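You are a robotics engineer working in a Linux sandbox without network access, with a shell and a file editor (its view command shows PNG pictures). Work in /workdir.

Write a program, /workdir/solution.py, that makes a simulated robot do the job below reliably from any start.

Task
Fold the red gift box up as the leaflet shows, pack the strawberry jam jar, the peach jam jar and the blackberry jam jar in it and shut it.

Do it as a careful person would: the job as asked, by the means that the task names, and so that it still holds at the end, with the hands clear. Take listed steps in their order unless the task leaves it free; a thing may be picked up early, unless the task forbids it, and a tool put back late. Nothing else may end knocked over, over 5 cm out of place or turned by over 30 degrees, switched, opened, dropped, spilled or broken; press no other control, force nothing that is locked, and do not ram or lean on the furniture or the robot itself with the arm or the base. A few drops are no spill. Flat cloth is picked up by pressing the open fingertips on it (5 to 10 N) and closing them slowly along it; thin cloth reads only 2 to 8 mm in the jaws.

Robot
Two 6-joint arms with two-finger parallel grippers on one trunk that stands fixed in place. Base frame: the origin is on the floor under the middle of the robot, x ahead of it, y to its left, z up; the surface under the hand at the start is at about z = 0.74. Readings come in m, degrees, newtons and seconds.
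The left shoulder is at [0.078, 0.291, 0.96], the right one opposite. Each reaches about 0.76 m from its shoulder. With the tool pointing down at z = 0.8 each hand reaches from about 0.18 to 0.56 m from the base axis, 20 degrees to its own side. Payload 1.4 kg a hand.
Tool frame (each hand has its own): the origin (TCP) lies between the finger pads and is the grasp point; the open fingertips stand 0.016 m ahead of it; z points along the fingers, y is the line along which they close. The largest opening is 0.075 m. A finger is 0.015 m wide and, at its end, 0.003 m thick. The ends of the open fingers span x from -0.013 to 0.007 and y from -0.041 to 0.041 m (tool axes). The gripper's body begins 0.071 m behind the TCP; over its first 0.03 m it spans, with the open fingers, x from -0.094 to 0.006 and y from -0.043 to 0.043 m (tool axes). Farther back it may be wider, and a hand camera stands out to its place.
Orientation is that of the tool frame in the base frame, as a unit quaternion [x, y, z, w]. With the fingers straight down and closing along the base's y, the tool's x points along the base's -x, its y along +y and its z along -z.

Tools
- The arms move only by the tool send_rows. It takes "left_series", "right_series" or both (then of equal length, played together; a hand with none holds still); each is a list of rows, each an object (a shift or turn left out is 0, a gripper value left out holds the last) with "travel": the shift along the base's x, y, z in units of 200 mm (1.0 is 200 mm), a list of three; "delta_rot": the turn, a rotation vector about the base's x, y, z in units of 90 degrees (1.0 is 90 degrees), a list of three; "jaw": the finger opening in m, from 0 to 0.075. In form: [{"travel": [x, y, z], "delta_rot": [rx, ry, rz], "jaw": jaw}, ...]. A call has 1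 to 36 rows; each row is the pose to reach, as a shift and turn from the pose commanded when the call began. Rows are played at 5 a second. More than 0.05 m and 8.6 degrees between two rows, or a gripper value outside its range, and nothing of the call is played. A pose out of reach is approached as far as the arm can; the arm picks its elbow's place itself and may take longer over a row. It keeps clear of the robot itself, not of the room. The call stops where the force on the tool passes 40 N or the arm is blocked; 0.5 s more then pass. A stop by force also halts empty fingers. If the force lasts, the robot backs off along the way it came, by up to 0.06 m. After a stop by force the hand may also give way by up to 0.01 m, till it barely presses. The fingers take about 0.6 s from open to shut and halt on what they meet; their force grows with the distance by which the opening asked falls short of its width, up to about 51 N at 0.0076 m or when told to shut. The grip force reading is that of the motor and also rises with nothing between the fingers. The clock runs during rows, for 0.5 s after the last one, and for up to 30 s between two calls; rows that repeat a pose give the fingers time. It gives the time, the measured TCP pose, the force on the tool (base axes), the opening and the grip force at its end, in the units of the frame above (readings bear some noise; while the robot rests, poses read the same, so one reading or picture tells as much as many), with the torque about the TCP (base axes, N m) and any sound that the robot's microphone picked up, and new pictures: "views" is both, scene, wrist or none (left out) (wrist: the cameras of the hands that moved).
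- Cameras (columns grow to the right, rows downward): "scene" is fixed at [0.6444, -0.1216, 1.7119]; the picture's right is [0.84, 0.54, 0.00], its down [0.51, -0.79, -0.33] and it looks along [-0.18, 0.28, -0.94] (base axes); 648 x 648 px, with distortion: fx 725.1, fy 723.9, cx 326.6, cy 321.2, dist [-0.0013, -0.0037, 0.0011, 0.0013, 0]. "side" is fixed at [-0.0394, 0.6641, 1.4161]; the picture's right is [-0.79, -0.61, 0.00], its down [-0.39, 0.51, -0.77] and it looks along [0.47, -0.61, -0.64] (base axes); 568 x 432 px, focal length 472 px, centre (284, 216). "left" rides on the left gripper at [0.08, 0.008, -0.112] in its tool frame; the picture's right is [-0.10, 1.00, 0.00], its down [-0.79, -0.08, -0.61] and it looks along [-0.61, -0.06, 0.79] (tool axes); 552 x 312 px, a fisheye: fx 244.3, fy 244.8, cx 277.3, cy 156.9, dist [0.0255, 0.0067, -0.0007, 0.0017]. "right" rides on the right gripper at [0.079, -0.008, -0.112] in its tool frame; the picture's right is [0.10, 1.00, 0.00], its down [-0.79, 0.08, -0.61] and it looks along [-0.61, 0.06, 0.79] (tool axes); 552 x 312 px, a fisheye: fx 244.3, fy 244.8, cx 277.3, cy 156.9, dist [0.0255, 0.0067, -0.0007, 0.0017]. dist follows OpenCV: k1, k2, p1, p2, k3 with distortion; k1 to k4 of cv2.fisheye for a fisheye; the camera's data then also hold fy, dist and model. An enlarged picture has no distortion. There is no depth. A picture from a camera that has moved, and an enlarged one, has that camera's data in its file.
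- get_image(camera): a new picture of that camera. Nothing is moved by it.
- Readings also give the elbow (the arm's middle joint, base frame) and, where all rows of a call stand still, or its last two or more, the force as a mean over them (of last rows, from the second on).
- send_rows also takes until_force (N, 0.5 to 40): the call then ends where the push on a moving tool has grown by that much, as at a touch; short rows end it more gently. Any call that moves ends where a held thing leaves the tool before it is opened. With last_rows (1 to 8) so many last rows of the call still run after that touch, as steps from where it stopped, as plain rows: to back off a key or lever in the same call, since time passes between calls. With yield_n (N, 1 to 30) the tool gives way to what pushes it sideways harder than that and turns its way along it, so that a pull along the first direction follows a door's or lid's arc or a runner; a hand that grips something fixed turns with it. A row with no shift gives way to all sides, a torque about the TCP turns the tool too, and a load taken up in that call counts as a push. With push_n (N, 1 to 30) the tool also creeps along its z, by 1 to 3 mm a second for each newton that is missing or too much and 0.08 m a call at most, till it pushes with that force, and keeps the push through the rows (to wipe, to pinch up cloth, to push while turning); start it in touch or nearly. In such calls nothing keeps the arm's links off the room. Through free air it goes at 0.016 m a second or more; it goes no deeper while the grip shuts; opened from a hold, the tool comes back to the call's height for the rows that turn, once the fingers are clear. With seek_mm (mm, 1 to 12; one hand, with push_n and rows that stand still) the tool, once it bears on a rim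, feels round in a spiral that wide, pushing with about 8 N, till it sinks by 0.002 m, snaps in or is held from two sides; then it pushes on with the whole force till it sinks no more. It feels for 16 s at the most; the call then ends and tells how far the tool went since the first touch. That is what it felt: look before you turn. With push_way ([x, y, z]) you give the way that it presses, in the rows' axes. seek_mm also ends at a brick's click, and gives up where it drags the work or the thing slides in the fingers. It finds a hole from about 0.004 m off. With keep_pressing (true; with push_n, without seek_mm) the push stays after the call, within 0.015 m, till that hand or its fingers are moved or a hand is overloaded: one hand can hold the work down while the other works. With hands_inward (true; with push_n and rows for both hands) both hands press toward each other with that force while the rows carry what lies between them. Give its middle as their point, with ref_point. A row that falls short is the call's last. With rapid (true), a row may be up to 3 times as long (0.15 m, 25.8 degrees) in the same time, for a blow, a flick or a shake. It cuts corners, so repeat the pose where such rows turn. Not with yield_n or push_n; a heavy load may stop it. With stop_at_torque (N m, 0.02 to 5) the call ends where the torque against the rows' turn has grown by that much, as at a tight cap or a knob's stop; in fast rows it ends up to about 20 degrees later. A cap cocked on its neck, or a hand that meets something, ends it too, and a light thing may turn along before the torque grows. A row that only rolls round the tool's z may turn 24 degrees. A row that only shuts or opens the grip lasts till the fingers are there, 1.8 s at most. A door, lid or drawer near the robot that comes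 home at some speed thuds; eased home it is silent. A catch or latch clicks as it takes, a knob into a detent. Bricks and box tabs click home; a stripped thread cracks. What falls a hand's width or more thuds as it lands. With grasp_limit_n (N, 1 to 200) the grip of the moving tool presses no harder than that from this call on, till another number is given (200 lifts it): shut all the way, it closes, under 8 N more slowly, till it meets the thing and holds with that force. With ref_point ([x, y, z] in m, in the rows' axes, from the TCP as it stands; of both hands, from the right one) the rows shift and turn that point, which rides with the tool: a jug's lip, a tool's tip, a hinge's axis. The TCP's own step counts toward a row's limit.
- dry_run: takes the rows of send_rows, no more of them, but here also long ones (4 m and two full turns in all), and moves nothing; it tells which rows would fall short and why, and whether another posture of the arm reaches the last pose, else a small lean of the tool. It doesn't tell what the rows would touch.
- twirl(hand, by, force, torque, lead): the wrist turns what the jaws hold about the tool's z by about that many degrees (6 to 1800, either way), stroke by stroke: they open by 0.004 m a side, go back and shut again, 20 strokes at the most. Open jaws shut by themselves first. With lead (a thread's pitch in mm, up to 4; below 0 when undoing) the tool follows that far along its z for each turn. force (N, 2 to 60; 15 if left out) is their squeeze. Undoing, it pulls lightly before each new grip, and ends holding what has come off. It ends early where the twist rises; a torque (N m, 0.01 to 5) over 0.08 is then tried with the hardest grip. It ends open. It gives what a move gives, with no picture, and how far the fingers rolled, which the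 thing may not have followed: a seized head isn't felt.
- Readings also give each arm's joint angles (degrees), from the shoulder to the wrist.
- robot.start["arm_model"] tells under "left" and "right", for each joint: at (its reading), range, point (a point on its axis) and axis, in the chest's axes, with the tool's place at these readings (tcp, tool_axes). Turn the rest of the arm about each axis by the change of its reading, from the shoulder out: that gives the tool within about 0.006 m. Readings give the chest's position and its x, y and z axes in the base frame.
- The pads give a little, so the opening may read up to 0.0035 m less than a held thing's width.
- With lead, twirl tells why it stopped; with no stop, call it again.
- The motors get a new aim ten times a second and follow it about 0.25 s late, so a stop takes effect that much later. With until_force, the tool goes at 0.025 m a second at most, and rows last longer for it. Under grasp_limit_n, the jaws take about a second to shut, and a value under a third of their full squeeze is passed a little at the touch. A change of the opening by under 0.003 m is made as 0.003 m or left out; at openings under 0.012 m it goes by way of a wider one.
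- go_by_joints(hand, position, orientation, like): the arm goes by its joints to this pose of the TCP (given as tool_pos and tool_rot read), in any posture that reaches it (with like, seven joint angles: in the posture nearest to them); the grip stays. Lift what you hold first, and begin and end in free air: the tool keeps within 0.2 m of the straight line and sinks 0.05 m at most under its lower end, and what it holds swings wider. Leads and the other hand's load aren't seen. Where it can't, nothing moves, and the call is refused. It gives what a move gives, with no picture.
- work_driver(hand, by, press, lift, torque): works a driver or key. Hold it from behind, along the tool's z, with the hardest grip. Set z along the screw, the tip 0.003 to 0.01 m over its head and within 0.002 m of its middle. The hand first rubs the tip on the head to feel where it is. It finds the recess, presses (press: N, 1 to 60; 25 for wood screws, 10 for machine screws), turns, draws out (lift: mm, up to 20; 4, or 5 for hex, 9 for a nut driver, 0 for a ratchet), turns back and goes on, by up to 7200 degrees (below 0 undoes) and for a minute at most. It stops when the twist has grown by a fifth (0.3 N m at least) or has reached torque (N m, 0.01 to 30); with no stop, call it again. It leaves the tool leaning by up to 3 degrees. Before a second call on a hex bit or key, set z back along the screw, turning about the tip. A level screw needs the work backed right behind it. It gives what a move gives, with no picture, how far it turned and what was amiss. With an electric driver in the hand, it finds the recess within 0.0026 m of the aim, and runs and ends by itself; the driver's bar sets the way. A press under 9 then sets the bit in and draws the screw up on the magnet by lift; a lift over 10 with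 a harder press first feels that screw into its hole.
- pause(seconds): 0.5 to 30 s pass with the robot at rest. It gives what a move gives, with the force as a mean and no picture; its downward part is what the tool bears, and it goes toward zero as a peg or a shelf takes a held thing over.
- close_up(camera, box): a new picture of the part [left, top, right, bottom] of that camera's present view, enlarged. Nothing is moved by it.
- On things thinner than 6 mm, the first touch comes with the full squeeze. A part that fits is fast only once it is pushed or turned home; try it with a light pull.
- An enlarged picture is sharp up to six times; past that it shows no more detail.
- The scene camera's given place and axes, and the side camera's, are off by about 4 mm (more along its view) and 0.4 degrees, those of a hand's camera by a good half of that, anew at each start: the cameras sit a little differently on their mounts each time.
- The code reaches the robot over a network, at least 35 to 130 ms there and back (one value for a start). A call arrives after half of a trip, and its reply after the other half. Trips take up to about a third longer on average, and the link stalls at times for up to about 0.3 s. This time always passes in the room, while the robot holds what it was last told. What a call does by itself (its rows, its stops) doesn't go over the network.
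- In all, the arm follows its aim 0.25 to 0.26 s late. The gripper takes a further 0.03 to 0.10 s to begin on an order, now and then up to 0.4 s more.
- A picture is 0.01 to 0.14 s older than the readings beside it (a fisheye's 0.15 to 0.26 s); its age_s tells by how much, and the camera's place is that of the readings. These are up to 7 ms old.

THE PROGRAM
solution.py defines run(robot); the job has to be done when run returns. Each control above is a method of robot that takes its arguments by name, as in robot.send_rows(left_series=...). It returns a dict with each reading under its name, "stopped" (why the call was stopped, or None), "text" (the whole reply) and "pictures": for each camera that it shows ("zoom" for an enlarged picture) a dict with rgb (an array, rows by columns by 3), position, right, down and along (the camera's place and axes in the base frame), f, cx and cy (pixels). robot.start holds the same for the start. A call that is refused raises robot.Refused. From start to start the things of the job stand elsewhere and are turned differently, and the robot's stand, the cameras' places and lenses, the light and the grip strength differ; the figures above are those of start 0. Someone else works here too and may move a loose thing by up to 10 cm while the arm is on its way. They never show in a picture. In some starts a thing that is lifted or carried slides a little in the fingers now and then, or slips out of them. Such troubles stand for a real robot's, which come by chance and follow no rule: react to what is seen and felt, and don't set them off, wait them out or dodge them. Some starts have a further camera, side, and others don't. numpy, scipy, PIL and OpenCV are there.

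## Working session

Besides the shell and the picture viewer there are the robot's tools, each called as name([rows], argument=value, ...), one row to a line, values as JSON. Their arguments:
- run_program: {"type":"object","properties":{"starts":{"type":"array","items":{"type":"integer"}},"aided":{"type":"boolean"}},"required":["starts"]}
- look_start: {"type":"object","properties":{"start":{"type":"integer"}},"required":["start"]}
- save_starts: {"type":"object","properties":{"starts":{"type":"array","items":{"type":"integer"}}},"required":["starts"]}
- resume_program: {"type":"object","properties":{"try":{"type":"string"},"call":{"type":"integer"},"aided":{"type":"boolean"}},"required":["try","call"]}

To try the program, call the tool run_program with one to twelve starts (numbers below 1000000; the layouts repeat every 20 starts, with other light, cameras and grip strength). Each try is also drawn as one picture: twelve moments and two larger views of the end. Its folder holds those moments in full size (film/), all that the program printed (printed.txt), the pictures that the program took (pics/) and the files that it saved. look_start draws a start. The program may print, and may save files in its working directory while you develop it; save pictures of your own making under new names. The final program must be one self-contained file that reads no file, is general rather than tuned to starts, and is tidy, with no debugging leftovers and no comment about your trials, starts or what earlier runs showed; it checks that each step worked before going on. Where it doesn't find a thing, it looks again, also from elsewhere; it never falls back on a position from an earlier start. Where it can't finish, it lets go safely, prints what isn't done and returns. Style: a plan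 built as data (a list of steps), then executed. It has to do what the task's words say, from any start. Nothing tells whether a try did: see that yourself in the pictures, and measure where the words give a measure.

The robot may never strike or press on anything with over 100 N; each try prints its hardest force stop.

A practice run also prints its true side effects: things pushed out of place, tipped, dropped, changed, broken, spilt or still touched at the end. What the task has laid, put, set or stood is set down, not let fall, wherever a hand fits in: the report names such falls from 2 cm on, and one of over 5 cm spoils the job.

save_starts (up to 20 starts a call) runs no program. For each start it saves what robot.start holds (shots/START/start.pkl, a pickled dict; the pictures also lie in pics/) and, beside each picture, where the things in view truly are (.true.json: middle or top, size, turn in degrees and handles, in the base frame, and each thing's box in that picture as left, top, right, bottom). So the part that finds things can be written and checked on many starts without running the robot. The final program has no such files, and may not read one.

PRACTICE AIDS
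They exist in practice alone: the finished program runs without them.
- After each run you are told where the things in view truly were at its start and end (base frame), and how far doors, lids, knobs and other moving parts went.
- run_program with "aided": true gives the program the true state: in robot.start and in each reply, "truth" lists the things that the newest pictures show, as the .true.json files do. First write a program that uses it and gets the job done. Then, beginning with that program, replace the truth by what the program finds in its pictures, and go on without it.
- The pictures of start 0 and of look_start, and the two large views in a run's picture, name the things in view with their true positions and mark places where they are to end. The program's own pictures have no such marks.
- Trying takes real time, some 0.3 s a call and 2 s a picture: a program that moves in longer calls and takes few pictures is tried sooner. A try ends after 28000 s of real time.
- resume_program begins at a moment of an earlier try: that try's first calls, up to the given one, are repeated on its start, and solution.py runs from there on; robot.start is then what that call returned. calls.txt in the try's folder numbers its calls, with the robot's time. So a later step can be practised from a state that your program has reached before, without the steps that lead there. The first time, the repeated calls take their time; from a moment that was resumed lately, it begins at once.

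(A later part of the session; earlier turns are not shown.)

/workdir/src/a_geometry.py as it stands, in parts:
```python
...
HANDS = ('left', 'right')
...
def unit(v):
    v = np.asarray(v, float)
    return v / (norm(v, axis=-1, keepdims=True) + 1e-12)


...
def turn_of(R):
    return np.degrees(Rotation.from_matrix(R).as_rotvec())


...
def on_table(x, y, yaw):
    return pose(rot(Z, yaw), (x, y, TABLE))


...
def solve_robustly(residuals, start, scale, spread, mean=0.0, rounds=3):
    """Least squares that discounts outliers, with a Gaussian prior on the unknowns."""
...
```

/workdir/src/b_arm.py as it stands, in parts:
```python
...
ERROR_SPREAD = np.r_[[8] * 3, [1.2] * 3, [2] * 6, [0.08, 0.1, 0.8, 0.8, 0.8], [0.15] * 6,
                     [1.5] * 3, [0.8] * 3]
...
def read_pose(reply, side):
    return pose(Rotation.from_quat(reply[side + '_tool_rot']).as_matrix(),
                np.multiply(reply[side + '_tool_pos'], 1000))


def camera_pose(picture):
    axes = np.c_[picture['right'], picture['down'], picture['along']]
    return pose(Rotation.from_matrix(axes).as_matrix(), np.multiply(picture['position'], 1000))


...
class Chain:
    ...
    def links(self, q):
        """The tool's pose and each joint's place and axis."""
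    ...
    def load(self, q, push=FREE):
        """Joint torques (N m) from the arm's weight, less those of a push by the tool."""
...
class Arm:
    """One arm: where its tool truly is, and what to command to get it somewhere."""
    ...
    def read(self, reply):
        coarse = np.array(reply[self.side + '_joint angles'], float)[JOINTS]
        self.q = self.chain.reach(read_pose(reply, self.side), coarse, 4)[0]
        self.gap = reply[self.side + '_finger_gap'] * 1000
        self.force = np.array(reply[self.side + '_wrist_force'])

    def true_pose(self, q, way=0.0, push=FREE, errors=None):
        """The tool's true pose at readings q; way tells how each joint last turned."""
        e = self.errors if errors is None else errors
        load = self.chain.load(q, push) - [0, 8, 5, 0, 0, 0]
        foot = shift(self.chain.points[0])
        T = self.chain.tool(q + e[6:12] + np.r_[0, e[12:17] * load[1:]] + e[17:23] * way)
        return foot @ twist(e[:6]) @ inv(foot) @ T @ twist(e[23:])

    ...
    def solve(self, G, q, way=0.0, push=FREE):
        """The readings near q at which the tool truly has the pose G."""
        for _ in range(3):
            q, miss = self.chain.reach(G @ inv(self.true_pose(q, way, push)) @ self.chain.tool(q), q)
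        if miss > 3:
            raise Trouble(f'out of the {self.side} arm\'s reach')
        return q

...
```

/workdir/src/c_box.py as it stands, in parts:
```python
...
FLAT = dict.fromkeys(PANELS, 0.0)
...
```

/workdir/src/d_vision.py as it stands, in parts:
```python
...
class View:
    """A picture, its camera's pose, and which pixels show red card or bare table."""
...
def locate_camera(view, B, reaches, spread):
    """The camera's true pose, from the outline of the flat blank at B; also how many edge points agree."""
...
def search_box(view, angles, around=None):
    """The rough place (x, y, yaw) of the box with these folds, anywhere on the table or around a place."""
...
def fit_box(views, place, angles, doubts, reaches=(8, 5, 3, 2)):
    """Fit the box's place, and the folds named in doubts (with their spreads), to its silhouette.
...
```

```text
truly, at the start (base frame, m): red gift box middle [0.349, 0.135, 0.741], turned -94.0 degrees; strawberry jam jar middle [0.284, -0.252, 0.761], turned -77.0 degrees; red gift box inside top [0.353, 0.135, 0.743], turned -94.0 degrees; peach jam jar middle [0.357, -0.235, 0.761], turned -77.0 degrees; blackberry jam jar middle [0.43, -0.218, 0.761], turned -77.0 degrees; tasting jar tray middle [0.357, -0.235, 0.746], turned -77.0 degrees; red gift box front wall middle [0.274, 0.14, 0.741], turned to 0.0 degrees (shut 90.0, open 0.0); red gift box right front ear middle [0.268, 0.033, 0.741], turned to -0.0 degrees (shut 90.0, open 0.0); red gift box right outer wall middle [0.341, 0.015, 0.741], turned to -0.0 degrees (shut 90.0, open 0.0); red gift box right inner wall middle [0.336, -0.049, 0.741], turned to -0.0 degrees (shut 90.0, open 0.0); red gift box back wall middle [0.425, 0.13, 0.741], turned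 to -0.0 degrees (shut 90.0, open 0.0); red gift box right wall top middle [0.338, -0.017, 0.741], turned to -0.0 degrees (shut 90.0, open 0.0); red gift box right back ear middle [0.415, 0.022, 0.741], turned to 0.0 degrees (shut 90.0, open 0.0); red gift box left front ear middle [0.283, 0.247, 0.741], turned to -0.0 degrees (shut 90.0, open 0.0); red gift box left outer wall middle [0.358, 0.255, 0.741], turned to -0.0 degrees (shut 90.0, open 0.0); red gift box left back ear middle [0.43, 0.237, 0.741], turned to 0.0 degrees (shut 90.0, open 0.0)
truly, at the end (base frame, m): red gift box middle [0.349, 0.135, 0.741], turned -94.0 degrees; strawberry jam jar middle [0.284, -0.252, 0.761], turned -77.0 degrees; red gift box inside top [0.353, 0.135, 0.743], turned -94.0 degrees; peach jam jar middle [0.357, -0.235, 0.761], turned -77.0 degrees; blackberry jam jar middle [0.43, -0.218, 0.761], turned -77.0 degrees; red gift box left inner wall middle [0.362, 0.318, 0.741], turned to -0.0 degrees (shut 90.0, open 0.0); red gift box left wall top middle [0.36, 0.287, 0.741], turned to -0.0 degrees (shut 90.0, open 0.0); red gift box left front ear middle [0.283, 0.247, 0.741], turned to -0.0 degrees (shut 90.0, open 0.0); red gift box left outer wall middle [0.358, 0.255, 0.741], turned to -0.0 degrees (shut 90.0, open 0.0); tasting jar tray middle [0.357, -0.235, 0.746], turned -77.0 degrees; washing basket middle [0.6, -0.51, 0.79], turned -90.0 degrees; green t-shirt middle [0.603, -0.501, 0.776], its own corners (two of the hem, then the upper outer ends) [[0.524, -0.505, 0.745], [0.596, -0.497, 0.745], [0.652, -0.599, 0.745], [0.548, -0.424, 0.745]], the middle of its top edge [0.687, -0.524, 0.749], 20% lying open; red gift box left back ear middle [0.43, 0.237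, 0.741], turned to 0.0 degrees (shut 90.0, open 0.0)
truly, parts that move: red gift box front wall turns from 90 (shut) to 0 (open) degrees: 0 at the start, 0 to 0 on the way, 0 at the end; red gift box right front ear turns from 90 (shut) to 0 (open) degrees: -0 at the start, -0 to -0 on the way, -0 at the end; red gift box right outer wall turns from 90 (shut) to 0 (open) degrees: -0 at the start, -0 to -0 on the way, -0 at the end; red gift box right inner wall turns from 90 (shut) to 0 (open) degrees: -0 at the start, -0 to -0 on the way, -0 at the end; red gift box back wall turns from 90 (shut) to 0 (open) degrees: -0 at the start, -0 to -0 on the way, -0 at the end; red gift box right wall top turns from 90 (shut) to 0 (open) degrees: -0 at the start, -0 to -0 on the way, -0 at the end; red gift box right back ear turns from 90 (shut) to 0 (open) degrees: 0 at the start, 0 to 0 on the way, 0 at the end; red gift box left front ear turns from 90 (shut) to 0 (open) degrees: -0 at the start, -0 to -0 on the way, -0 at the end
left 137 42.8
right 56 83.6

start 11: the program ran to its end; ended at 87 s after 26 calls; force stops 0; side effects: none; picture: runs/066_start11/film.png
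truly, at the start (base frame, m): red gift box middle [0.285, 0.156, 0.741], turned -94.0 degrees; strawberry jam jar middle [0.234, -0.225, 0.761], turned -99.0 degrees; red gift box inside top [0.289, 0.156, 0.743], turned -94.0 degrees; peach jam jar middle [0.308, -0.237, 0.761], turned -99.0 degrees; blackberry jam jar middle [0.382, -0.249, 0.761], turned -99.0 degrees; red gift box right outer wall middle [0.276, 0.036, 0.741], turned to -0.0 degrees (shut 90.0, open 0.0); red gift box right wall top middle [0.273, 0.004, 0.741], turned to -0.0 degrees (shut 90.0, open 0.0); red gift box right front ear middle [0.203, 0.054, 0.741], turned to -0.0 degrees (shut 90.0, open 0.0); tasting jar tray middle [0.308, -0.237, 0.746], turned -99.0 degrees; red gift box right back ear middle [0.35, 0.043, 0.741], turned to 0.0 degrees (shut 90.0, open 0.0); red gift box right inner wall middle [0.271, -0.027, 0.741], turned to -0.0 degrees (shut 90.0, open 0.0); red gift box front wall middle [0.21, 0.162, 0.741], turned to 0.0 degrees (shut 90.0, open 0.0); red gift box back wall middle [0.36, 0.15, 0.741], turned to -0.0 degrees (shut 90.0, open 0.0); red gift box right lid wing middle [0.426, 0.045, 0.741], turned to 0.0 degrees (shut 90.0, open 0.0); red gift box lid middle [0.434, 0.145, 0.741], turned to -0.0 degrees (shut 90.0, open 0.0); red gift box left front ear middle [0.219, 0.269, 0.741], turned to -0.0 degrees (shut 90.0, open 0.0)
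truly, at the end (base frame, m): red gift box middle [0.285, 0.156, 0.741], turned -94.0 degrees; strawberry jam jar middle [0.234, -0.225, 0.761], turned -99.0 degrees; red gift box inside top [0.289, 0.156, 0.743], turned -94.0 degrees; peach jam jar middle [0.308, -0.237, 0.761], turned -99.0 degrees; blackberry jam jar middle [0.382, -0.249, 0.761], turned -99.0 degrees; red gift box left inner wall middle [0.298, 0.339, 0.741], turned to -0.0 degrees (shut 90.0, open 0.0); red gift box left wall top middle [0.296, 0.308, 0.741], turned to -0.0 degrees (shut 90.0, open 0.0); red gift box left outer wall middle [0.294, 0.276, 0.741], turned to -0.0 degrees (shut 90.0, open 0.0); red gift box left front ear middle [0.219, 0.269, 0.741], turned to -0.0 degrees (shut 90.0, open 0.0); washing basket middle [0.55, -0.51, 0.79], turned -90.0 degrees; green t-shirt middle [0.553, -0.501, 0.776], its own corners (two of the hem, then the upper outer ends) [[0.474, -0.505, 0.745], [0.546, -0.497, 0.745], [0.602, -0.599, 0.745], [0.498, -0.424, 0.745]], the middle of its top edge [0.637, -0.524, 0.749], 20% lying open; red gift box left back ear middle [0.366, 0.258, 0.741], turned to 0.0 degrees (shut 90.0, open 0.0); tasting jar tray middle [0.308, -0.237, 0.746], turned -99.0 degrees; red gift box left lid wing middle [0.441, 0.245, 0.741], turned to 0.0 degrees (shut 90.0, open 0.0); red gift box front wall middle [0.21, 0.162, 0.741], turned to 0.0 degrees (shut 90.0, open 0.0)
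truly, parts that move: red gift box right outer wall turns from 90 (shut) to 0 (open) degrees: -0 at the start, -0 to -0 on the way, -0 at the end; red gift box right wall top turns from 90 (shut) to 0 (open) degrees: -0 at the start, -0 to -0 on the way, -0 at the end; red gift box right front ear turns from 90 (shut) to 0 (open) degrees: -0 at the start, -0 to -0 on the way, -0 at the end; red gift box right back ear turns from 90 (shut) to 0 (open) degrees: 0 at the start, 0 to 0 on the way, 0 at the end; red gift box right inner wall turns from 90 (shut) to 0 (open) degrees: -0 at the start, -0 to -0 on the way, -0 at the end; red gift box front wall turns from 90 (shut) to 0 (open) degrees: 0 at the start, 0 to 0 on the way, 0 at the end; red gift box back wall turns from 90 (shut) to 0 (open) degrees: -0 at the start, -0 to -0 on the way, -0 at the end; red gift box right lid wing turns from 90 (shut) to 0 (open) degrees: 0 at the start, 0 to 0 on the way, 0 at the end
left 118 38.9
right 44 79.5

start 13: the program ran to its end; ended at 85 s after 27 calls; force stops 0; side effects: none; picture: runs/066_start13/film.png
truly, at the start (base frame, m): red gift box middle [0.398, 0.353, 0.741], turned -70.0 degrees; strawberry jam jar middle [0.361, -0.075, 0.761], turned -91.0 degrees; red gift box inside top [0.402, 0.354, 0.743], turned -70.0 degrees; peach jam jar middle [0.436, -0.077, 0.761], turned -91.0 degrees; blackberry jam jar middle [0.511, -0.078, 0.761], turned -91.0 degrees; red gift box front wall middle [0.327, 0.328, 0.741], turned to 0.0 degrees (shut 90.0, open 0.0); red gift box right front ear middle [0.364, 0.227, 0.741], turned to -0.0 degrees (shut 90.0, open 0.0); red gift box left front ear middle [0.292, 0.43, 0.741],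 turned to -0.0 degrees (shut 90.0, open 0.0); red gift box right outer wall middle [0.438, 0.24, 0.741], turned to -0.0 degrees (shut 90.0, open 0.0); red gift box right wall top middle [0.449, 0.21, 0.741], turned to -0.0 degrees (shut 90.0, open 0.0); red gift box left outer wall middle [0.358, 0.466, 0.741], turned to -0.0 degrees (shut 90.0, open 0.0); red gift box back wall middle [0.469, 0.379, 0.741], turned to -0.0 degrees (shut 90.0, open 0.0); red gift box right inner wall middle [0.459, 0.18, 0.741], turned to -0.0 degrees (shut 90.0, open 0.0); washing basket middle [0.65, -0.36, 0.79], turned -90.0 degrees; red gift box right back ear middle [0.504, 0.277, 0.741], turned to 0.0 degrees (shut 90.0, open 0.0); green t-shirt middle [0.653, -0.351, 0.776], its own corners (two of the hem, then the upper outer ends) [[0.574, -0.355, 0.745], [0.646, -0.347, 0.745], [0.702, -0.45, 0.745], [0.598, -0.274, 0.745]], the middle of its top edge [0.737, -0.374, 0.749], 20% lying open
truly, at the end (base frame, m): red gift box middle [0.398, 0.353, 0.741], turned -70.0 degrees; strawberry jam jar middle [0.361, -0.075, 0.761], turned -91.0 degrees; red gift box inside top [0.402, 0.354, 0.743], turned -70.0 degrees; peach jam jar middle [0.436, -0.077, 0.761], turned -91.0 degrees; blackberry jam jar middle [0.511, -0.078, 0.761], turned -91.0 degrees; red gift box left inner wall middle [0.336, 0.526, 0.741], turned to -0.0 degrees (shut 90.0, open 0.0); red gift box left wall top middle [0.347, 0.497, 0.741], turned to -0.0 degrees (shut 90.0, open 0.0); red gift box left front ear middle [0.292, 0.43, 0.741], turned to -0.0 degrees (shut 90.0, open 0.0); red gift box left outer wall middle [0.358, 0.466, 0.741], turned to -0.0 degrees (shut 90.0, open 0.0); red gift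 box left back ear middle [0.432, 0.479, 0.741], turned to 0.0 degrees (shut 90.0, open 0.0); red gift box front wall middle [0.327, 0.328, 0.741], turned to 0.0 degrees (shut 90.0, open 0.0); red gift box left lid wing middle [0.505, 0.498, 0.741], turned to 0.0 degrees (shut 90.0, open 0.0); red gift box back wall middle [0.469, 0.379, 0.741], turned to -0.0 degrees (shut 90.0, open 0.0); red gift box lid middle [0.539, 0.403, 0.741], turned to -0.0 degrees (shut 90.0, open 0.0); red gift box right front ear middle [0.364, 0.227, 0.741], turned to -0.0 degrees (shut 90.0, open 0.0); red gift box right outer wall middle [0.438, 0.24, 0.741], turned to -0.0 degrees (shut 90.0, open 0.0)
truly, parts that move: red gift box front wall turns from 90 (shut) to 0 (open) degrees: 0 at the start, 0 to 0 on the way, 0 at the end; red gift box right front ear turns from 90 (shut) to 0 (open) degrees: -0 at the start, -0 to -0 on the way, -0 at the end; red gift box left front ear turns from 90 (shut) to 0 (open) degrees: -0 at the start, -0 to -0 on the way, -0 at the end; red gift box right outer wall turns from 90 (shut) to 0 (open) degrees: -0 at the start, -0 to -0 on the way, -0 at the end; red gift box right wall top turns from 90 (shut) to 0 (open) degrees: -0 at the start, -0 to -0 on the way, -0 at the end; red gift box left outer wall turns from 90 (shut) to 0 (open) degrees: -0 at the start, -0 to -0 on the way, -0 at the end; red gift box back wall turns from 90 (shut) to 0 (open) degrees: -0 at the start, -0 to -0 on the way, -0 at the end; red gift box right inner wall turns from 90 (shut) to 0 (open) degrees: -0 at the start, -0 to -0 on the way, -0 at the end
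left 145 39.0
right 23 78.2

start 16: the program ran to its end; ended at 90 s after 27 calls; force stops 0; side effects: none; picture: runs/066_start16/film.png
truly, at the start (base frame, m): red gift box middle [0.472, 0.194, 0.741], turned -76.0 degrees; strawberry jam jar middle [0.463, -0.161, 0.761], turned -98.0 degrees; red gift box inside top [0.476, 0.195, 0.743], turned -76.0 degrees; peach jam jar middle [0.538, -0.172, 0.761], turned -98.0 degrees; blackberry jam jar middle [0.612, -0.182, 0.761], turned -98.0 degrees; red gift box front wall middle [0.399, 0.176, 0.741], turned to 0.0 degrees (shut 90.0, open 0.0); red gift box left front ear middle [0.375, 0.28, 0.741], turned to -0.0 degrees (shut 90.0, open 0.0); red gift box right front ear middle [0.426, 0.072, 0.741], turned to -0.0 degrees (shut 90.0, open 0.0); red gift box left outer wall middle [0.444, 0.31, 0.741], turned to -0.0 degrees (shut 90.0, open 0.0); red gift box right outer wall middle [0.501, 0.077, 0.741], turned to -0.0 degrees (shut 90.0, open 0.0); red gift box left wall top middle [0.436, 0.342, 0.741], turned to -0.0 degrees (shut 90.0, open 0.0); red gift box back wall middle [0.546, 0.212, 0.741], turned to -0.0 degrees (shut 90.0, open 0.0); red gift box right wall top middle [0.509, 0.046, 0.741], turned to -0.0 degrees (shut 90.0, open 0.0); red gift box left inner wall middle [0.428, 0.372, 0.741], turned to -0.0 degrees (shut 90.0, open 0.0); red gift box left back ear middle [0.518, 0.316, 0.741], turned to 0.0 degrees (shut 90.0, open 0.0); red gift box right inner wall middle [0.516, 0.015, 0.741], turned to -0.0 degrees (shut 90.0, open 0.0)
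truly, at the end (base frame, m): red gift box middle [0.472, 0.194, 0.741], turned -76.0 degrees; strawberry jam jar middle [0.463, -0.161, 0.761], turned -98.0 degrees; red gift box inside top [0.476, 0.195, 0.743], turned -76.0 degrees; peach jam jar middle [0.538, -0.172, 0.761], turned -98.0 degrees; blackberry jam jar middle [0.612, -0.182, 0.761], turned -98.0 degrees; red gift box left inner wall middle [0.428, 0.372, 0.741], turned to -0.0 degrees (shut 90.0, open 0.0); red gift box left wall top middle [0.436, 0.342, 0.741], turned to -0.0 degrees (shut 90.0, open 0.0); red gift box left front ear middle [0.375, 0.28, 0.741], turned to -0.0 degrees (shut 90.0, open 0.0); red gift box left outer wall middle [0.444, 0.31, 0.741], turned to -0.0 degrees (shut 90.0, open 0.0)
truly, parts that move: red gift box front wall turns from 90 (shut) to 0 (open) degrees: 0 at the start, 0 to 0 on the way, 0 at the end; red gift box left front ear turns from 90 (shut) to 0 (open) degrees: -0 at the start, -0 to -0 on the way, -0 at the end; red gift box right front ear turns from 90 (shut) to 0 (open) degrees: -0 at the start, -0 to -0 on the way, -0 at the end; red gift box left outer wall turns from 90 (shut) to 0 (open) degrees: -0 at the start, -0 to -0 on the way, -0 at the end; red gift box right outer wall turns from 90 (shut) to 0 (open) degrees: -0 at the start, -0 to -0 on the way, -0 at the end; red gift box left wall top turns from 90 (shut) to 0 (open) degrees: -0 at the start, -0 to -0 on the way, -0 at the end; red gift box back wall turns from 90 (shut) to 0 (open) degrees: -0 at the start, -0 to -0 on the way, -0 at the end; red gift box right wall top turns from 90 (shut) to 0 (open) degrees: -0 at the start, -0 to -0 on the way, -0 at the end
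left 137 43.0
right 44 82.6

start 17: the program ran to its end; ended at 85 s after 26 calls; force stops 0; side effects: none; picture: runs/066_start17/film.png
truly, at the start (base frame, m): red gift box middle [0.286, 0.102, 0.741], turned -108.0 degrees; strawberry jam jar middle [0.226, -0.198, 0.761], turned -96.0 degrees; red gift box inside top [0.29, 0.101, 0.743], turned -108.0 degrees; peach jam jar middle [0.3, -0.206, 0.761], turned -96.0 degrees; blackberry jam jar middle [0.375, -0.215, 0.761], turned -96.0 degrees; red gift box right outer wall middle [0.249, -0.012, 0.741], turned to -0.0 degrees (shut 90.0, open 0.0); red gift box right front ear middle [0.183, 0.022, 0.741], turned to -0.0 degrees (shut 90.0, open 0.0); red gift box front wall middle [0.214, 0.125, 0.741], turned to 0.0 degrees (shut 90.0, open 0.0); red gift box right back ear middle [0.324, -0.023, 0.741], turned to 0.0 degrees (shut 90.0, open 0.0); red gift box right wall top middle [0.24, -0.043, 0.741], turned to -0.0 degrees (shut 90.0, open 0.0); red gift box back wall middle [0.358, 0.079, 0.741], turned to -0.0 degrees (shut 90.0, open 0.0); tasting jar tray middle [0.3, -0.206, 0.746], turned -96.0 degrees; red gift box right inner wall middle [0.23, -0.073, 0.741], turned to -0.0 degrees (shut 90.0, open 0.0); red gift box right lid wing middle [0.398, -0.039, 0.741], turned to 0.0 degrees (shut 90.0, open 0.0); red gift box lid middle [0.428, 0.057, 0.741], turned to -0.0 degrees (shut 90.0, open 0.0); red gift box left outer wall middle [0.322, 0.217, 0.741], turned to -0.0 degrees (shut 90.0, open 0.0)
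truly, at the end (base frame, m): red gift box middle [0.286, 0.102, 0.741], turned -108.0 degrees; strawberry jam jar middle [0.226, -0.198, 0.761], turned -96.0 degrees; red gift box inside top [0.29, 0.101, 0.743], turned -108.0 degrees; peach jam jar middle [0.3, -0.206, 0.761], turned -96.0 degrees; blackberry jam jar middle [0.375, -0.215, 0.761], turned -96.0 degrees; green t-shirt middle [0.553, -0.501, 0.776], its own corners (two of the hem, then the upper outer ends) [[0.474, -0.505, 0.745], [0.546, -0.497, 0.745], [0.602, -0.599, 0.745], [0.498, -0.424, 0.745]], the middle of its top edge [0.637, -0.524, 0.749], 20% lying open; washing basket middle [0.55, -0.51, 0.79], turned -90.0 degrees; red gift box left inner wall middle [0.341, 0.277, 0.741], turned to -0.0 degrees (shut 90.0, open 0.0); red gift box left wall top middle [0.332, 0.247, 0.741], turned to -0.0 degrees (shut 90.0, open 0.0); red gift box left front ear middle [0.248, 0.227, 0.741], turned to -0.0 degrees (shut 90.0, open 0.0); tasting jar tray middle [0.3, -0.206, 0.746], turned -96.0 degrees; red gift box left outer wall middle [0.322, 0.217, 0.741], turned to -0.0 degrees (shut 90.0, open 0.0)
truly, parts that move: red gift box right outer wall turns from 90 (shut) to 0 (open) degrees: -0 at the start, -0 to -0 on the way, -0 at the end; red gift box right front ear turns from 90 (shut) to 0 (open) degrees: -0 at the start, -0 to -0 on the way, -0 at the end; red gift box front wall turns from 90 (shut) to 0 (open) degrees: 0 at the start, 0 to 0 on the way, 0 at the end; red gift box right back ear turns from 90 (shut) to 0 (open) degrees: 0 at the start, 0 to 0 on the way, 0 at the end; red gift box right wall top turns from 90 (shut) to 0 (open) degrees: -0 at the start, -0 to -0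 on the way, -0 at the end; red gift box back wall turns from 90 (shut) to 0 (open) degrees: -0 at the start, -0 to -0 on the way, -0 at the end; red gift box right inner wall turns from 90 (shut) to 0 (open) degrees: -0 at the start, -0 to -0 on the way, -0 at the end; red gift box right lid wing turns from 90 (shut) to 0 (open) degrees: 0 at the start, 0 to 0 on the way, 0 at the end
left 96 41.0
right 51 80.8

start 19: the program ran to its end; ended at 88 s after 26 calls; force stops 0; side effects: none; picture: runs/066_start19/film.png
truly, at the start (base frame, m): red gift box middle [0.416, 0.233, 0.741], turned -115.0 degrees; strawberry jam jar middle [0.359, -0.157, 0.761], turned -82.0 degrees; red gift box inside top [0.42, 0.232, 0.743], turned -115.0 degrees; peach jam jar middle [0.433, -0.147, 0.761], turned -82.0 degrees; blackberry jam jar middle [0.507, -0.136, 0.761], turned -82.0 degrees; red gift box right front ear middle [0.304, 0.167, 0.741], turned to -0.0 degrees (shut 90.0, open 0.0); red gift box right wall top middle [0.353, 0.095, 0.741], turned to -0.0 degrees (shut 90.0, open 0.0); red gift box right outer wall middle [0.366, 0.124, 0.741], turned to -0.0 degrees (shut 90.0, open 0.0); red gift box right inner wall middle [0.34, 0.066, 0.741], turned to -0.0 degrees (shut 90.0, open 0.0); red gift box right back ear middle [0.439, 0.105, 0.741], turned to 0.0 degrees (shut 90.0, open 0.0); red gift box front wall middle [0.348, 0.265, 0.741], turned to 0.0 degrees (shut 90.0, open 0.0); tasting jar tray middle [0.433, -0.147, 0.746], turned -82.0 degrees; red gift box back wall middle [0.485, 0.202, 0.741], turned to -0.0 degrees (shut 90.0, open 0.0); red gift box right lid wing middle [0.51, 0.08, 0.741], turned to 0.0 degrees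 (shut 90.0, open 0.0); red gift box left front ear middle [0.394, 0.362, 0.741], turned to -0.0 degrees (shut 90.0, open 0.0); red gift box lid middle [0.552, 0.171, 0.741], turned to -0.0 degrees (shut 90.0, open 0.0)
truly, at the end (base frame, m): red gift box middle [0.416, 0.233, 0.741], turned -115.0 degrees; strawberry jam jar middle [0.359, -0.157, 0.761], turned -82.0 degrees; red gift box inside top [0.42, 0.232, 0.743], turned -115.0 degrees; peach jam jar middle [0.433, -0.147, 0.761], turned -82.0 degrees; blackberry jam jar middle [0.507, -0.136, 0.761], turned -82.0 degrees; red gift box left front ear middle [0.394, 0.362, 0.741], turned to -0.0 degrees (shut 90.0, open 0.0); red gift box left inner wall middle [0.493, 0.4, 0.741], turned to -0.0 degrees (shut 90.0, open 0.0); red gift box left wall top middle [0.48, 0.372, 0.741], turned to -0.0 degrees (shut 90.0, open 0.0); red gift box front wall middle [0.348, 0.265, 0.741], turned to 0.0 degrees (shut 90.0, open 0.0); red gift box left outer wall middle [0.466, 0.342, 0.741], turned to -0.0 degrees (shut 90.0, open 0.0)
truly, parts that move: red gift box right front ear turns from 90 (shut) to 0 (open) degrees: -0 at the start, -0 to -0 on the way, -0 at the end; red gift box right wall top turns from 90 (shut) to 0 (open) degrees: -0 at the start, -0 to -0 on the way, -0 at the end; red gift box right outer wall turns from 90 (shut) to 0 (open) degrees: -0 at the start, -0 to -0 on the way, -0 at the end; red gift box right inner wall turns from 90 (shut) to 0 (open) degrees: -0 at the start, -0 to -0 on the way, -0 at the end; red gift box right back ear turns from 90 (shut) to 0 (open) degrees: 0 at the start, 0 to 0 on the way, 0 at the end; red gift box front wall turns from 90 (shut) to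 0 (open) degrees: 0 at the start, 0 to 0 on the way, 0 at the end; red gift box back wall turns from 90 (shut) to 0 (open) degrees: -0 at the start, -0 to -0 on the way, -0 at the end; red gift box right lid wing turns from 90 (shut) to 0 (open) degrees: 0 at the start, 0 to 0 on the way, 0 at the end
left 166 40.6
right 43 80.4
```

```bash
cd /workdir; ls -lad --time-style=full-iso runs/0[67]* | tail -13
```

```text
drwxr-xr-x 4 agent agent 4096 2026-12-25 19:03:47.720199172 +0000 runs/065_start10
drwxr-xr-x 4 agent agent 4096 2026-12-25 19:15:57.940229971 +0000 runs/066_start0
drwxr-xr-x 4 agent agent 4096 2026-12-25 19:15:55.900229885 +0000 runs/066_start1
drwxr-xr-x 4 agent agent 4096 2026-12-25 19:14:21.436225901 +0000 runs/066_start10
drwxr-xr-x 4 agent agent 4096 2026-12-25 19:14:24.368226025 +0000 runs/066_start11
drwxr-xr-x 4 agent agent 4096 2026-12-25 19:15:03.332227668 +0000 runs/066_start13
drwxr-xr-x 4 agent agent 4096 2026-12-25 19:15:05.532227761 +0000 runs/066_start16
drwxr-xr-x 4 agent agent 4096 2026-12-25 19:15:45.300229438 +0000 runs/066_start17
drwxr-xr-x 4 agent agent 4096 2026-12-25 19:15:10.896227987 +0000 runs/066_start19
drwxr-xr-x 4 agent agent 4096 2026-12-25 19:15:06.548227804 +0000 runs/066_start2
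drwxr-xr-x 4 agent agent 4096 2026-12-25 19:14:22.440225943 +0000 runs/066_start6
drwxr-xr-x 4 agent agent 4096 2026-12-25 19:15:49.060229597 +0000 runs/066_start7
drwxr-xr-x 4 agent agent 4096 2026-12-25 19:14:25.896226089 +0000 runs/066_start9
```

```bash
cd /workdir
cat > dev/t_cal.py <<'E'
import pickle,glob,time,sys
exec(''.join(open(f).read() for f in sorted(glob.glob('/workdir/src/[a-e]_*.py'))))
np.set_printoptions(precision=2,suppress=True,linewidth=220)
out={}
for d in sorted(glob.glob('/workdir/runs/066_start*')):
    log=pickle.load(open(d+'/log.pkl','rb')); v=View(log['scene']['pictures']['scene']); z=View(log['zoom']['pictures']['zoom'])
    place=fit_box([v],search_box(v,FLAT),FLAT,{})[0]; B=on_table(*place)
    T,n=locate_camera(z,B,(12,6,3,3),[4,4,8,.4,.4,.4]); fix=T@inv(z.T); T2,n2=locate_camera(v,B,(3,2),[4,4,8,.4,.4,.4])
    v.T=fix@v.T; p2=fit_box([v],place,FLAT,{})
    print(d[-7:],z.rgb.shape,n,(T-z.T)[:3,3],(T2-camera_pose(v.picture))[:3,3],p2[0]-place,round(p2[3],2))
    for h in HANDS:
        a=Arm(log['start'],h); O=[]
        for hh,q,row,r in log['shots']:
            if hh!=h: continue
            w=View(r['pictures'][h],a.true_pose(q,row[2])@a.mount); C,n=locate_camera(w,B,(30,20,12,6,3,3),[10]*3+[3.5]*3)
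            w.T=C; C,n=locate_camera(w,B,(3,2),[10]*3+[3.5]*3)
            O.append((q,row[2],C,n,row[1]))
        out[d[-7:],h]=(O,log['start'],place)
        print('  ',h,[o[3] for o in O])
for k in out: out[k][1]['pictures']={h:{**p,'rgb':None} for h,p in out[k][1]['pictures'].items()}
pickle.dump(out,open('/tmp/cal.pkl','wb'))
E
time python3 dev/t_cal.py
```

```text
_start0 (648, 648, 3) 241 [-11.71   6.32  -3.42] [-11.01   5.07  -3.22] [-0.47  0.13  0.  ] 0.98
   left [164, 140, 128, 131, 178, 139, 145, 122, 161, 156]
   right [179, 139, 134, 120, 135, 139, 155, 214, 186, 130]
_start1 (648, 648, 3) 251 [ 3.33  0.95 -7.72] [ 2.91  0.63 -6.29] [ 0.15  0.68 -0.  ] 0.92
   left [160, 170, 166, 169, 150, 166, 160, 120, 158, 160]
   right [211, 222, 170, 166, 205, 233, 189, 114, 159, 147]
start10 (648, 648, 3) 250 [ 5.56 -7.17 -9.37] [ 3.61 -5.86 -9.63] [ 0.23 -0.31  0.01] 0.92
   left [152, 151, 127, 157, 165, 126, 179, 129, 154, 162]
   right [171, 157, 213, 198, 169, 127, 122, 143, 130, 133]
start11 (648, 648, 3) 261 [11.15  1.56  2.62] [8.49 1.46 3.58] [ 0.21 -0.59  0.01] 0.94
   left [154, 137, 138, 148, 176, 160, 128, 154, 106, 156]
   right [172, 117, 145, 139, 152, 206, 199, 127, 196, 178]
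start13 (648, 648, 3) 257 [ 3.44 -7.2  -1.29] [ 1.74 -3.24 -0.34] [0.74 0.17 0.01] 0.99
   left [140, 131, 180, 167, 140, 152, 144, 117, 153, 106]
   right [197, 150, 176, 154, 186, 197, 216, 204, 214, 204]
start16 (648, 648, 3) 263 [ 0.38 -1.84 -3.91] [ 0.51 -1.33 -2.76] [0.51 0.05 0.01] 0.95
   left [187, 159, 134, 193, 158, 141, 103, 141, 131, 157]
   right [187, 206, 213, 151, 151, 145, 206, 225, 202, 182]
start17 (648, 648, 3) 263 [ -9.32 -13.53   1.16] [-7.89 -9.22  0.42] [ 0.26 -0.34 -0.01] 0.95
   left [193, 117, 128, 163, 148, 156, 159, 163, 139, 193]
   right [150, 150, 139, 140, 174, 212, 177, 149, 164, 132]
start19 (648, 648, 3) 257 [-6.85 -6.67 -0.86] [-5.6  -4.24 -0.07] [ 0.71 -0.05 -0.  ] 0.96
   left [192, 137, 134, 152, 165, 135, 136, 122, 187, 151]
   right [202, 153, 148, 179, 241, 240, 230, 192, 165, 133]
_start2 (648, 648, 3) 262 [ 2.83 -0.97  3.67] [ 3.78 -0.08  4.28] [-0.01 -0.64 -0.01] 0.97
   left [194, 154, 129, 200, 170, 148, 149, 163, 105, 164]
   right [182, 143, 146, 126, 150, 149, 228, 206, 131, 195]
_start6 (648, 648, 3) 218 [10.01 -1.84 -5.37] [ 5.43 -1.22 -5.31] [ 0.64 -0.06  0.01] 0.82
   left [165, 128, 106, 126, 123, 131, 138, 143, 188, 113]
   right [175, 196, 178, 173, 136, 183, 154, 127, 143, 91]
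_start7 (648, 648, 3) 216 [-3.92 -4.57 -3.81] [-1.96 -3.51 -2.08] [ 0.62 -0.13  0.  ] 0.94
   left [157, 100, 85, 139, 150, 130, 118, 136, 116, 94]
   right [155, 116, 143, 138, 152, 136, 122, 138, 111, 127]
_start9 (648, 648, 3) 264 [ 6.38 -3.73 -3.82] [ 5.48 -2.09 -2.76] [ 0.04 -0.39 -0.01] 0.96
   left [170, 139, 197, 188, 181, 182, 132, 131, 154, 163]
   right [159, 155, 201, 186, 145, 145, 142, 151, 140, 148]
real	0m10.330s
user	0m10.395s
sys	0m0.124s
```

```bash
cd /workdir; cat > dev/t_cal2.py <<'E'
import pickle,glob,time,sys
exec(''.join(open(f).read() for f in sorted(glob.glob('/workdir/src/[a-e]_*.py'))))
np.set_printoptions(precision=2,suppress=True,linewidth=250)
D=pickle.load(open('/tmp/cal.pkl','rb'))
def fit(a,O,spread,mean):
    def f(e):
        return np.concatenate([np.r_[(T:=a.true_pose(q,w,errors=e))[:3,3]-(G:=C@inv(a.mount))[:3,3],2.6*turn_of(T[:3,:3]@G[:3,:3].T)] for q,w,C,*_ in O])
    return solve_robustly(f,mean+np.zeros(29),1.0,spread,mean,rounds=2)
P=[];ALL=[]
for (n,h),(O,st,place) in D.items():
    a=Arm(st,h); t=time.time()
    e,_,_=solve_robustly(lambda e:np.concatenate([np.r_[(T:=a.true_pose(q,w,errors=e))[:3,3]-(G:=C@inv(a.mount))[:3,3],2.6*turn_of(T[:3,:3]@G[:3,:3].T)] for q,w,C,*_ in O]),np.zeros(29),20.0,ERROR_SPREAD*20,rounds=1)
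    def f(e,O=O): return np.concatenate([np.r_[(T:=a.true_pose(q,w,errors=e))[:3,3]-(G:=C@inv(a.mount))[:3,3],2.6*turn_of(T[:3,:3]@G[:3,:3].T)] for q,w,C,*_ in O])
    e,r,sd=solve_robustly(f,e,0.7,ERROR_SPREAD,rounds=3); P.append(e)
    loo=np.array([f(solve_robustly(lambda x:f(x,O[:i]+O[i+1:]),e,0.7,ERROR_SPREAD,rounds=1)[0],[O[i]]) for i in range(10)])
    print(n,h[0],'res',r.reshape(-1,6).std(0),'loo',np.sqrt((loo**2).mean(0)),'lag',np.abs([o[0]-o[4] for o in O]).mean(0))
P=np.array(P); print('mean',P.mean(0)); print('std',P.std(0)); print('sd',sd); print('L',P[::2].mean(0)); print('R',P[1::2].mean(0))
E
time python3 dev/t_cal2.py
```

```text
_start0 l res [0.36 0.46 0.4  0.27 0.33 0.23] loo [0.58 0.67 0.73 0.43 0.49 0.28] lag [0.13 0.2  0.3  0.36 0.26 0.27]
_start0 r res [0.52 0.56 0.33 0.18 0.23 0.26] loo [0.71 0.77 0.45 0.22 0.29 0.3 ] lag [0.1  0.31 0.42 0.43 0.23 0.14]
_start1 l res [0.68 0.75 0.3  0.19 0.19 0.31] loo [0.81 1.02 0.53 0.28 0.29 0.4 ] lag [0.17 0.45 0.18 0.25 0.16 0.29]
_start1 r res [0.54 0.33 0.43 0.12 0.23 0.27] loo [0.79 0.52 0.66 0.2  0.3  0.39] lag [0.12 0.38 0.56 0.19 0.14 0.12]
start10 l res [0.28 0.33 0.21 0.19 0.33 0.26] loo [0.44 0.7  0.44 0.29 0.48 0.37] lag [0.13 0.26 0.15 0.24 0.22 0.28]
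start10 r res [0.34 0.49 0.34 0.26 0.22 0.25] loo [0.58 0.77 0.49 0.38 0.36 0.33] lag [0.09 0.33 0.45 0.38 0.24 0.16]
start11 l res [0.37 0.44 0.38 0.25 0.23 0.4 ] loo [0.59 0.6  0.63 0.34 0.37 0.52] lag [0.24 0.33 0.3  0.27 0.17 0.36]
start11 r res [0.32 0.61 0.32 0.2  0.23 0.21] loo [0.6  0.94 0.55 0.42 0.4  0.31] lag [0.18 0.23 0.59 0.29 0.22 0.14]
start13 l res [0.46 0.46 0.42 0.24 0.22 0.32] loo [0.62 0.65 0.57 0.35 0.29 0.39] lag [0.16 0.1  0.25 0.18 0.15 0.21]
start13 r res [0.63 0.41 0.29 0.21 0.31 0.31] loo [0.97 0.63 0.49 0.29 0.39 0.42] lag [0.19 0.4  0.55 0.37 0.13 0.11]
start16 l res [0.38 0.75 0.22 0.27 0.27 0.23] loo [0.57 1.04 0.38 0.38 0.42 0.3 ] lag [0.25 0.12 0.54 0.2  0.19 0.21]
start16 r res [0.81 0.38 0.25 0.3  0.21 0.41] loo [1.   0.6  0.35 0.41 0.31 0.5 ] lag [0.19 0.29 0.39 0.26 0.13 0.16]
start17 l res [0.25 0.64 0.32 0.4  0.2  0.3 ] loo [0.53 0.92 0.62 0.58 0.37 0.39] lag [0.25 0.28 0.24 0.11 0.33 0.14]
start17 r res [0.34 0.45 0.24 0.2  0.23 0.26] loo [0.61 0.72 0.44 0.3  0.4  0.33] lag [0.17 0.31 0.41 0.4  0.15 0.12]
start19 l res [0.5  0.66 0.22 0.37 0.52 0.29] loo [0.71 0.96 0.38 0.53 0.7  0.4 ] lag [0.08 0.18 0.28 0.25 0.32 0.23]
start19 r res [0.29 0.4  0.25 0.23 0.23 0.32] loo [0.43 0.59 0.46 0.35 0.33 0.4 ] lag [0.15 0.19 0.38 0.24 0.16 0.14]
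_start2 l res [0.26 0.5  0.2  0.23 0.3  0.15] loo [0.53 0.7  0.44 0.33 0.48 0.24] lag [0.15 0.15 0.36 0.29 0.18 0.2 ]
_start2 r res [0.5  0.45 0.44 0.36 0.18 0.34] loo [0.85 0.63 0.75 0.47 0.28 0.43] lag [0.18 0.3  0.45 0.33 0.15 0.2 ]
_start6 l res [0.37 0.6  0.34 0.15 0.47 0.17] loo [0.5  0.92 0.67 0.24 0.64 0.22] lag [0.22 0.18 0.14 0.24 0.26 0.29]
_start6 r res [0.86 0.7  0.29 0.25 0.29 0.31] loo [1.05 0.86 0.52 0.37 0.42 0.39] lag [0.15 0.3  0.39 0.28 0.19 0.15]
_start7 l res [0.57 0.65 0.33 0.24 0.54 0.22] loo [0.82 1.03 0.62 0.37 0.67 0.3 ] lag [0.18 0.2  0.24 0.22 0.13 0.14]
_start7 r res [0.43 0.64 0.37 0.29 0.28 0.19] loo [0.67 1.   0.69 0.37 0.41 0.28] lag [0.12 0.34 0.53 0.32 0.16 0.13]
_start9 l res [0.36 0.19 0.23 0.38 0.14 0.31] loo [0.58 0.32 0.43 0.56 0.23 0.4 ] lag [0.1  0.19 0.29 0.26 0.2  0.28]
_start9 r res [0.52 0.64 0.32 0.34 0.1  0.3 ] loo [0.82 0.83 0.58 0.44 0.15 0.37] lag [0.13 0.34 0.28 0.18 0.18 0.11]
mean [-2.17 -2.38 -0.41 -0.25 -0.51  0.01 -0.09  0.27 -0.01 -0.62 -0.55 -0.43  0.03  0.01  0.34  0.4   0.04 -0.11 -0.04  0.   -0.05 -0.05 -0.08  0.11  0.19 -0.79 -0.11 -0.19 -0.15]
std [12.11  4.73  1.31  0.3   0.28  0.13  0.36  0.26  0.39  2.15  1.63  1.63  0.01  0.02  0.15  0.13  0.05  0.03  0.03  0.03  0.03  0.03  0.03  2.14  0.94  1.24  0.12  0.16  0.3 ]
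sd [1.44 1.11 2.72 0.42 0.42 1.03 1.04 0.73 0.32 0.32 0.2  0.7  0.04 0.09 0.26 0.49 0.8  0.04 0.06 0.08 0.08 0.08 0.08 0.38 0.65 0.74 0.12 0.12 0.69]
L [-5.26 -1.53 -0.63 -0.03 -0.55  0.05 -0.13  0.3   0.06 -1.45 -0.65  0.23  0.04  0.    0.38  0.42  0.03 -0.11 -0.04 -0.01 -0.06 -0.04 -0.08 -0.52  0.52 -0.34 -0.12 -0.13 -0.15]
R [ 0.92 -3.23 -0.18 -0.47 -0.46 -0.02 -0.05  0.24 -0.08  0.2  -0.46 -1.09  0.03  0.02  0.29  0.38  0.05 -0.11 -0.04  0.02 -0.04 -0.06 -0.08  0.74 -0.15 -1.24 -0.1  -0.24 -0.14]
real	0m32.353s
user	0m32.491s
sys	0m0.040s
```

```bash
cd /workdir; cat > dev/t_cal3.py <<'E'
import pickle,glob,time,sys
exec(''.join(open(f).read() for f in sorted(glob.glob('/workdir/src/[a-e]_*.py'))))
np.set_printoptions(precision=2,suppress=True,linewidth=250)
D=pickle.load(open('/tmp/cal.pkl','rb')); S=[]
for (n,h),(O,st,place) in D.items():
    a=Arm(st,h)
    def f(e,O=O): return np.concatenate([np.r_[(T:=a.true_pose(q,w,errors=e))[:3,3]-(G:=C@inv(a.mount))[:3,3],2.6*turn_of(T[:3,:3]@G[:3,:3].T)] for q,w,C,*_ in O])
    e=solve_robustly(f,np.zeros(29),20.0,ERROR_SPREAD*20,rounds=2)[0]
    r=f(e); J=np.array([(f(e+d)-r)/1e-3 for d in np.eye(29)*1e-3]).T; y=J@e-r
    Jq=J[:,6:12]; rep=lambda F:Jq*np.repeat(np.array(F),6,0)
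    L=np.array([a.chain.load(o[0]) for o in O]); Q=np.array([o[0] for o in O]); lag=np.array([o[4]-o[0] for o in O])
    ln=[]
    for o in O:
        P=a.chain.links(o[0])[1]; ln.append(np.vstack([np.array([unit(P[i+1]-P[i]) for i in (1,2,3)]).T,np.zeros((3,3))]))
    S.append((y,dict(base=J[:,:6],off=Jq,sag=rep(L-[0,8,5,0,0,0])[:,1:],way=J[:,17:23],tool=J[:,23:],sign=rep(np.tanh(L/0.1))[:,3:],gain=rep((Q-[0,30,130,0,90,0])/100),sq=rep(((Q-[0,30,130,0,90,0])/60)**2),lag=rep(lag),len=np.vstack(ln))))
SP=dict(base=[14,6,3,.5,.5,.5],off=[.5,.5,.5,2,2,2],sag=[.08,.1,.8,.8,.8],way=[.15]*6,tool=[2,2,2,.5,.5,.5],sign=[.3]*3,gain=[.5]*6,sq=[.2]*6,lag=[.3]*6,len=[1.5]*3)
def ev(keys,show=False):
    sp=np.concatenate([SP[k] for k in keys]); mu=np.zeros(len(sp)); w=np.tile([1/.4,1/.4,1/.3,1/.25,1/.25,1/.25],10)
    for it in range(60):
        E=[];V=[]
        for y,F in S:
            A=np.hstack([F[k] for k in keys])*w[:,None]; C=inv(A.T@A+np.diag(sp**-2)); E.append(mu+C@A.T@(y*w-A@mu)); V.append(np.diag(C))
        mu=np.mean(E,0); sp=np.sqrt(np.var(E,0)+np.mean(V,0))
    loo=[]
    for y,F in S:
        A=np.hstack([F[k] for k in keys])*w[:,None]
        for i in range(10):
            m=np.arange(60)//6!=i; e=mu+np.linalg.solve(A[m].T@A[m]+np.diag(sp**-2),A[m].T@((y*w)[m]-A[m]@mu)); loo.append(((A@e)/w-y)[~m])
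    print(keys[5:],np.sqrt(np.mean(np.square(loo),0)))
    if show:
        i=0
        for k in keys: n=len(SP[k]); print('   ',k,mu[i:i+n].round(3),sp[i:i+n].round(3)); i+=n
b=['base','off','sag','way','tool']; ev(b,True)
for k in ('sign','gain','sq','lag','len'): ev(b+[k])
ev(b+['sign','gain','sq','lag','len'],True)
E
time python3 dev/t_cal3.py
```

```text
[] [0.74 0.78 0.47 0.34 0.37 0.33]
    base [-1.66 -2.25 -1.21 -0.07 -0.82  0.09] [12.46  4.72  1.45  0.17  0.24  0.34]
    off [-0.12  0.55  0.03 -0.6  -0.57 -0.57] [0.34 0.11 0.33 2.21 1.64 1.53]
    sag [0.04 0.02 0.35 0.67 1.39] [0.01 0.04 0.08 0.06 0.43]
    way [-0.13 -0.06 -0.02 -0.08 -0.09 -0.12] [0.03 0.03 0.02 0.03 0.02 0.02]
    tool [ 0.14 -0.27 -1.11 -0.11 -0.18 -0.77] [2.26 0.99 1.68 0.12 0.16 0.86]
['sign'] [0.73 0.77 0.47 0.32 0.32 0.33]
['gain'] [0.74 0.78 0.46 0.34 0.36 0.33]
['sq'] [0.72 0.78 0.46 0.33 0.34 0.32]
['lag'] [0.66 0.72 0.46 0.34 0.37 0.31]
['len'] [0.73 0.75 0.48 0.33 0.37 0.33]
['sign', 'gain', 'sq', 'lag', 'len'] [0.64 0.66 0.46 0.31 0.31 0.29]
    base [-0.03 -1.53 -1.59 -0.04 -0.82  0.07] [12.09  4.66  0.77  0.18  0.24  0.34]
    off [-0.15  0.59  0.07 -0.77 -0.57 -0.57] [0.34 0.11 0.34 2.11 1.64 1.54]
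    sag [ 0.05 -0.02  0.35  0.01  0.27] [0.   0.01 0.02 0.05 0.42]
    way [-0.16 -0.06 -0.01 -0.07 -0.1  -0.13] [0.01 0.02 0.01 0.01 0.01 0.01]
    tool [-0.02 -0.22 -1.88 -0.12 -0.18 -0.78] [2.23 1.03 1.73 0.12 0.16 0.83]
    sign [0.14 0.14 0.18] [0.02 0.03 0.05]
    gain [ 0.06  0.19  0.18  0.24 -0.05  0.04] [0.04 0.04 0.02 0.03 0.04 0.02]
    sq [ 0.03 -0.1  -0.    0.02  0.06  0.01] [0.04 0.04 0.01 0.02 0.02 0.02]
    lag [-0.27  0.01  0.   -0.02 -0.13 -0.07] [0.11 0.01 0.01 0.03 0.1  0.03]
    len [-1.17 -1.32 -0.26] [0.45 0.9  0.16]
real	0m7.595s
user	0m7.762s
sys	0m0.028s
```

```bash
cd /workdir; cat > dev/t_fing.py <<'E'
import pickle,glob,time,sys
exec(''.join(open(f).read() for f in sorted(glob.glob('/workdir/src/[a-e]_*.py'))))
np.set_printoptions(precision=2,suppress=True,linewidth=250)
S=[]
for d in sorted(glob.glob('/workdir/runs/066_start*')):
    log=pickle.load(open(d+'/log.pkl','rb'))
    for h in HANDS:
        a=Arm(log['start'],h); P=[r['pictures'][h] for hh,q,row,r in log['shots'] if hh==h]
        Ms=[inv(read_pose(r,h))@camera_pose(r['pictures'][h]) for hh,q,row,r in log['shots'] if hh==h]
        g=np.mean([r[h+'_finger_gap'] for hh,q,row,r in log['shots'] if hh==h])*500
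        v=View({**P[0],'rgb':np.mean([p['rgb'] for p in P],0)},a.mount); S.append((v,g,d[-7:],h))
        if len(S)<3: print(np.std([M[:3,3] for M in Ms],0),np.mean([M[:3,3] for M in Ms],0),a.mount[:3,3],g)
pickle.dump([(v.picture,v.T,g,n,h) for v,g,n,h in S],open('/tmp/fing.pkl','wb'))
v=S[0][0]; im=cv2.resize(v.rgb[110:260,130:430,::-1],None,fx=5,fy=5,interpolation=cv2.INTER_CUBIC); v=S[5][0]; im2=cv2.resize(v.rgb[110:260,130:430,::-1],None,fx=5,fy=5,interpolation=cv2.INTER_CUBIC)
cv2.imwrite('/tmp/m.png',np.vstack([im,im2])*1.3)
E
python3 dev/t_fing.py
```

```text
[0.5  0.72 0.28] [  79.68    7.69 -111.56] [  80.16    7.5  -110.68] 37.54999999999999
[0.18 0.23 0.17] [  79.55   -7.53 -111.9 ] [  79.61   -7.45 -111.87] 37.54999999999999[ WARN:0@0.687] global loadsave.cpp:1063 imwrite_ Unsupported depth image for selected encoder is fallbacked to CV_8U.
```

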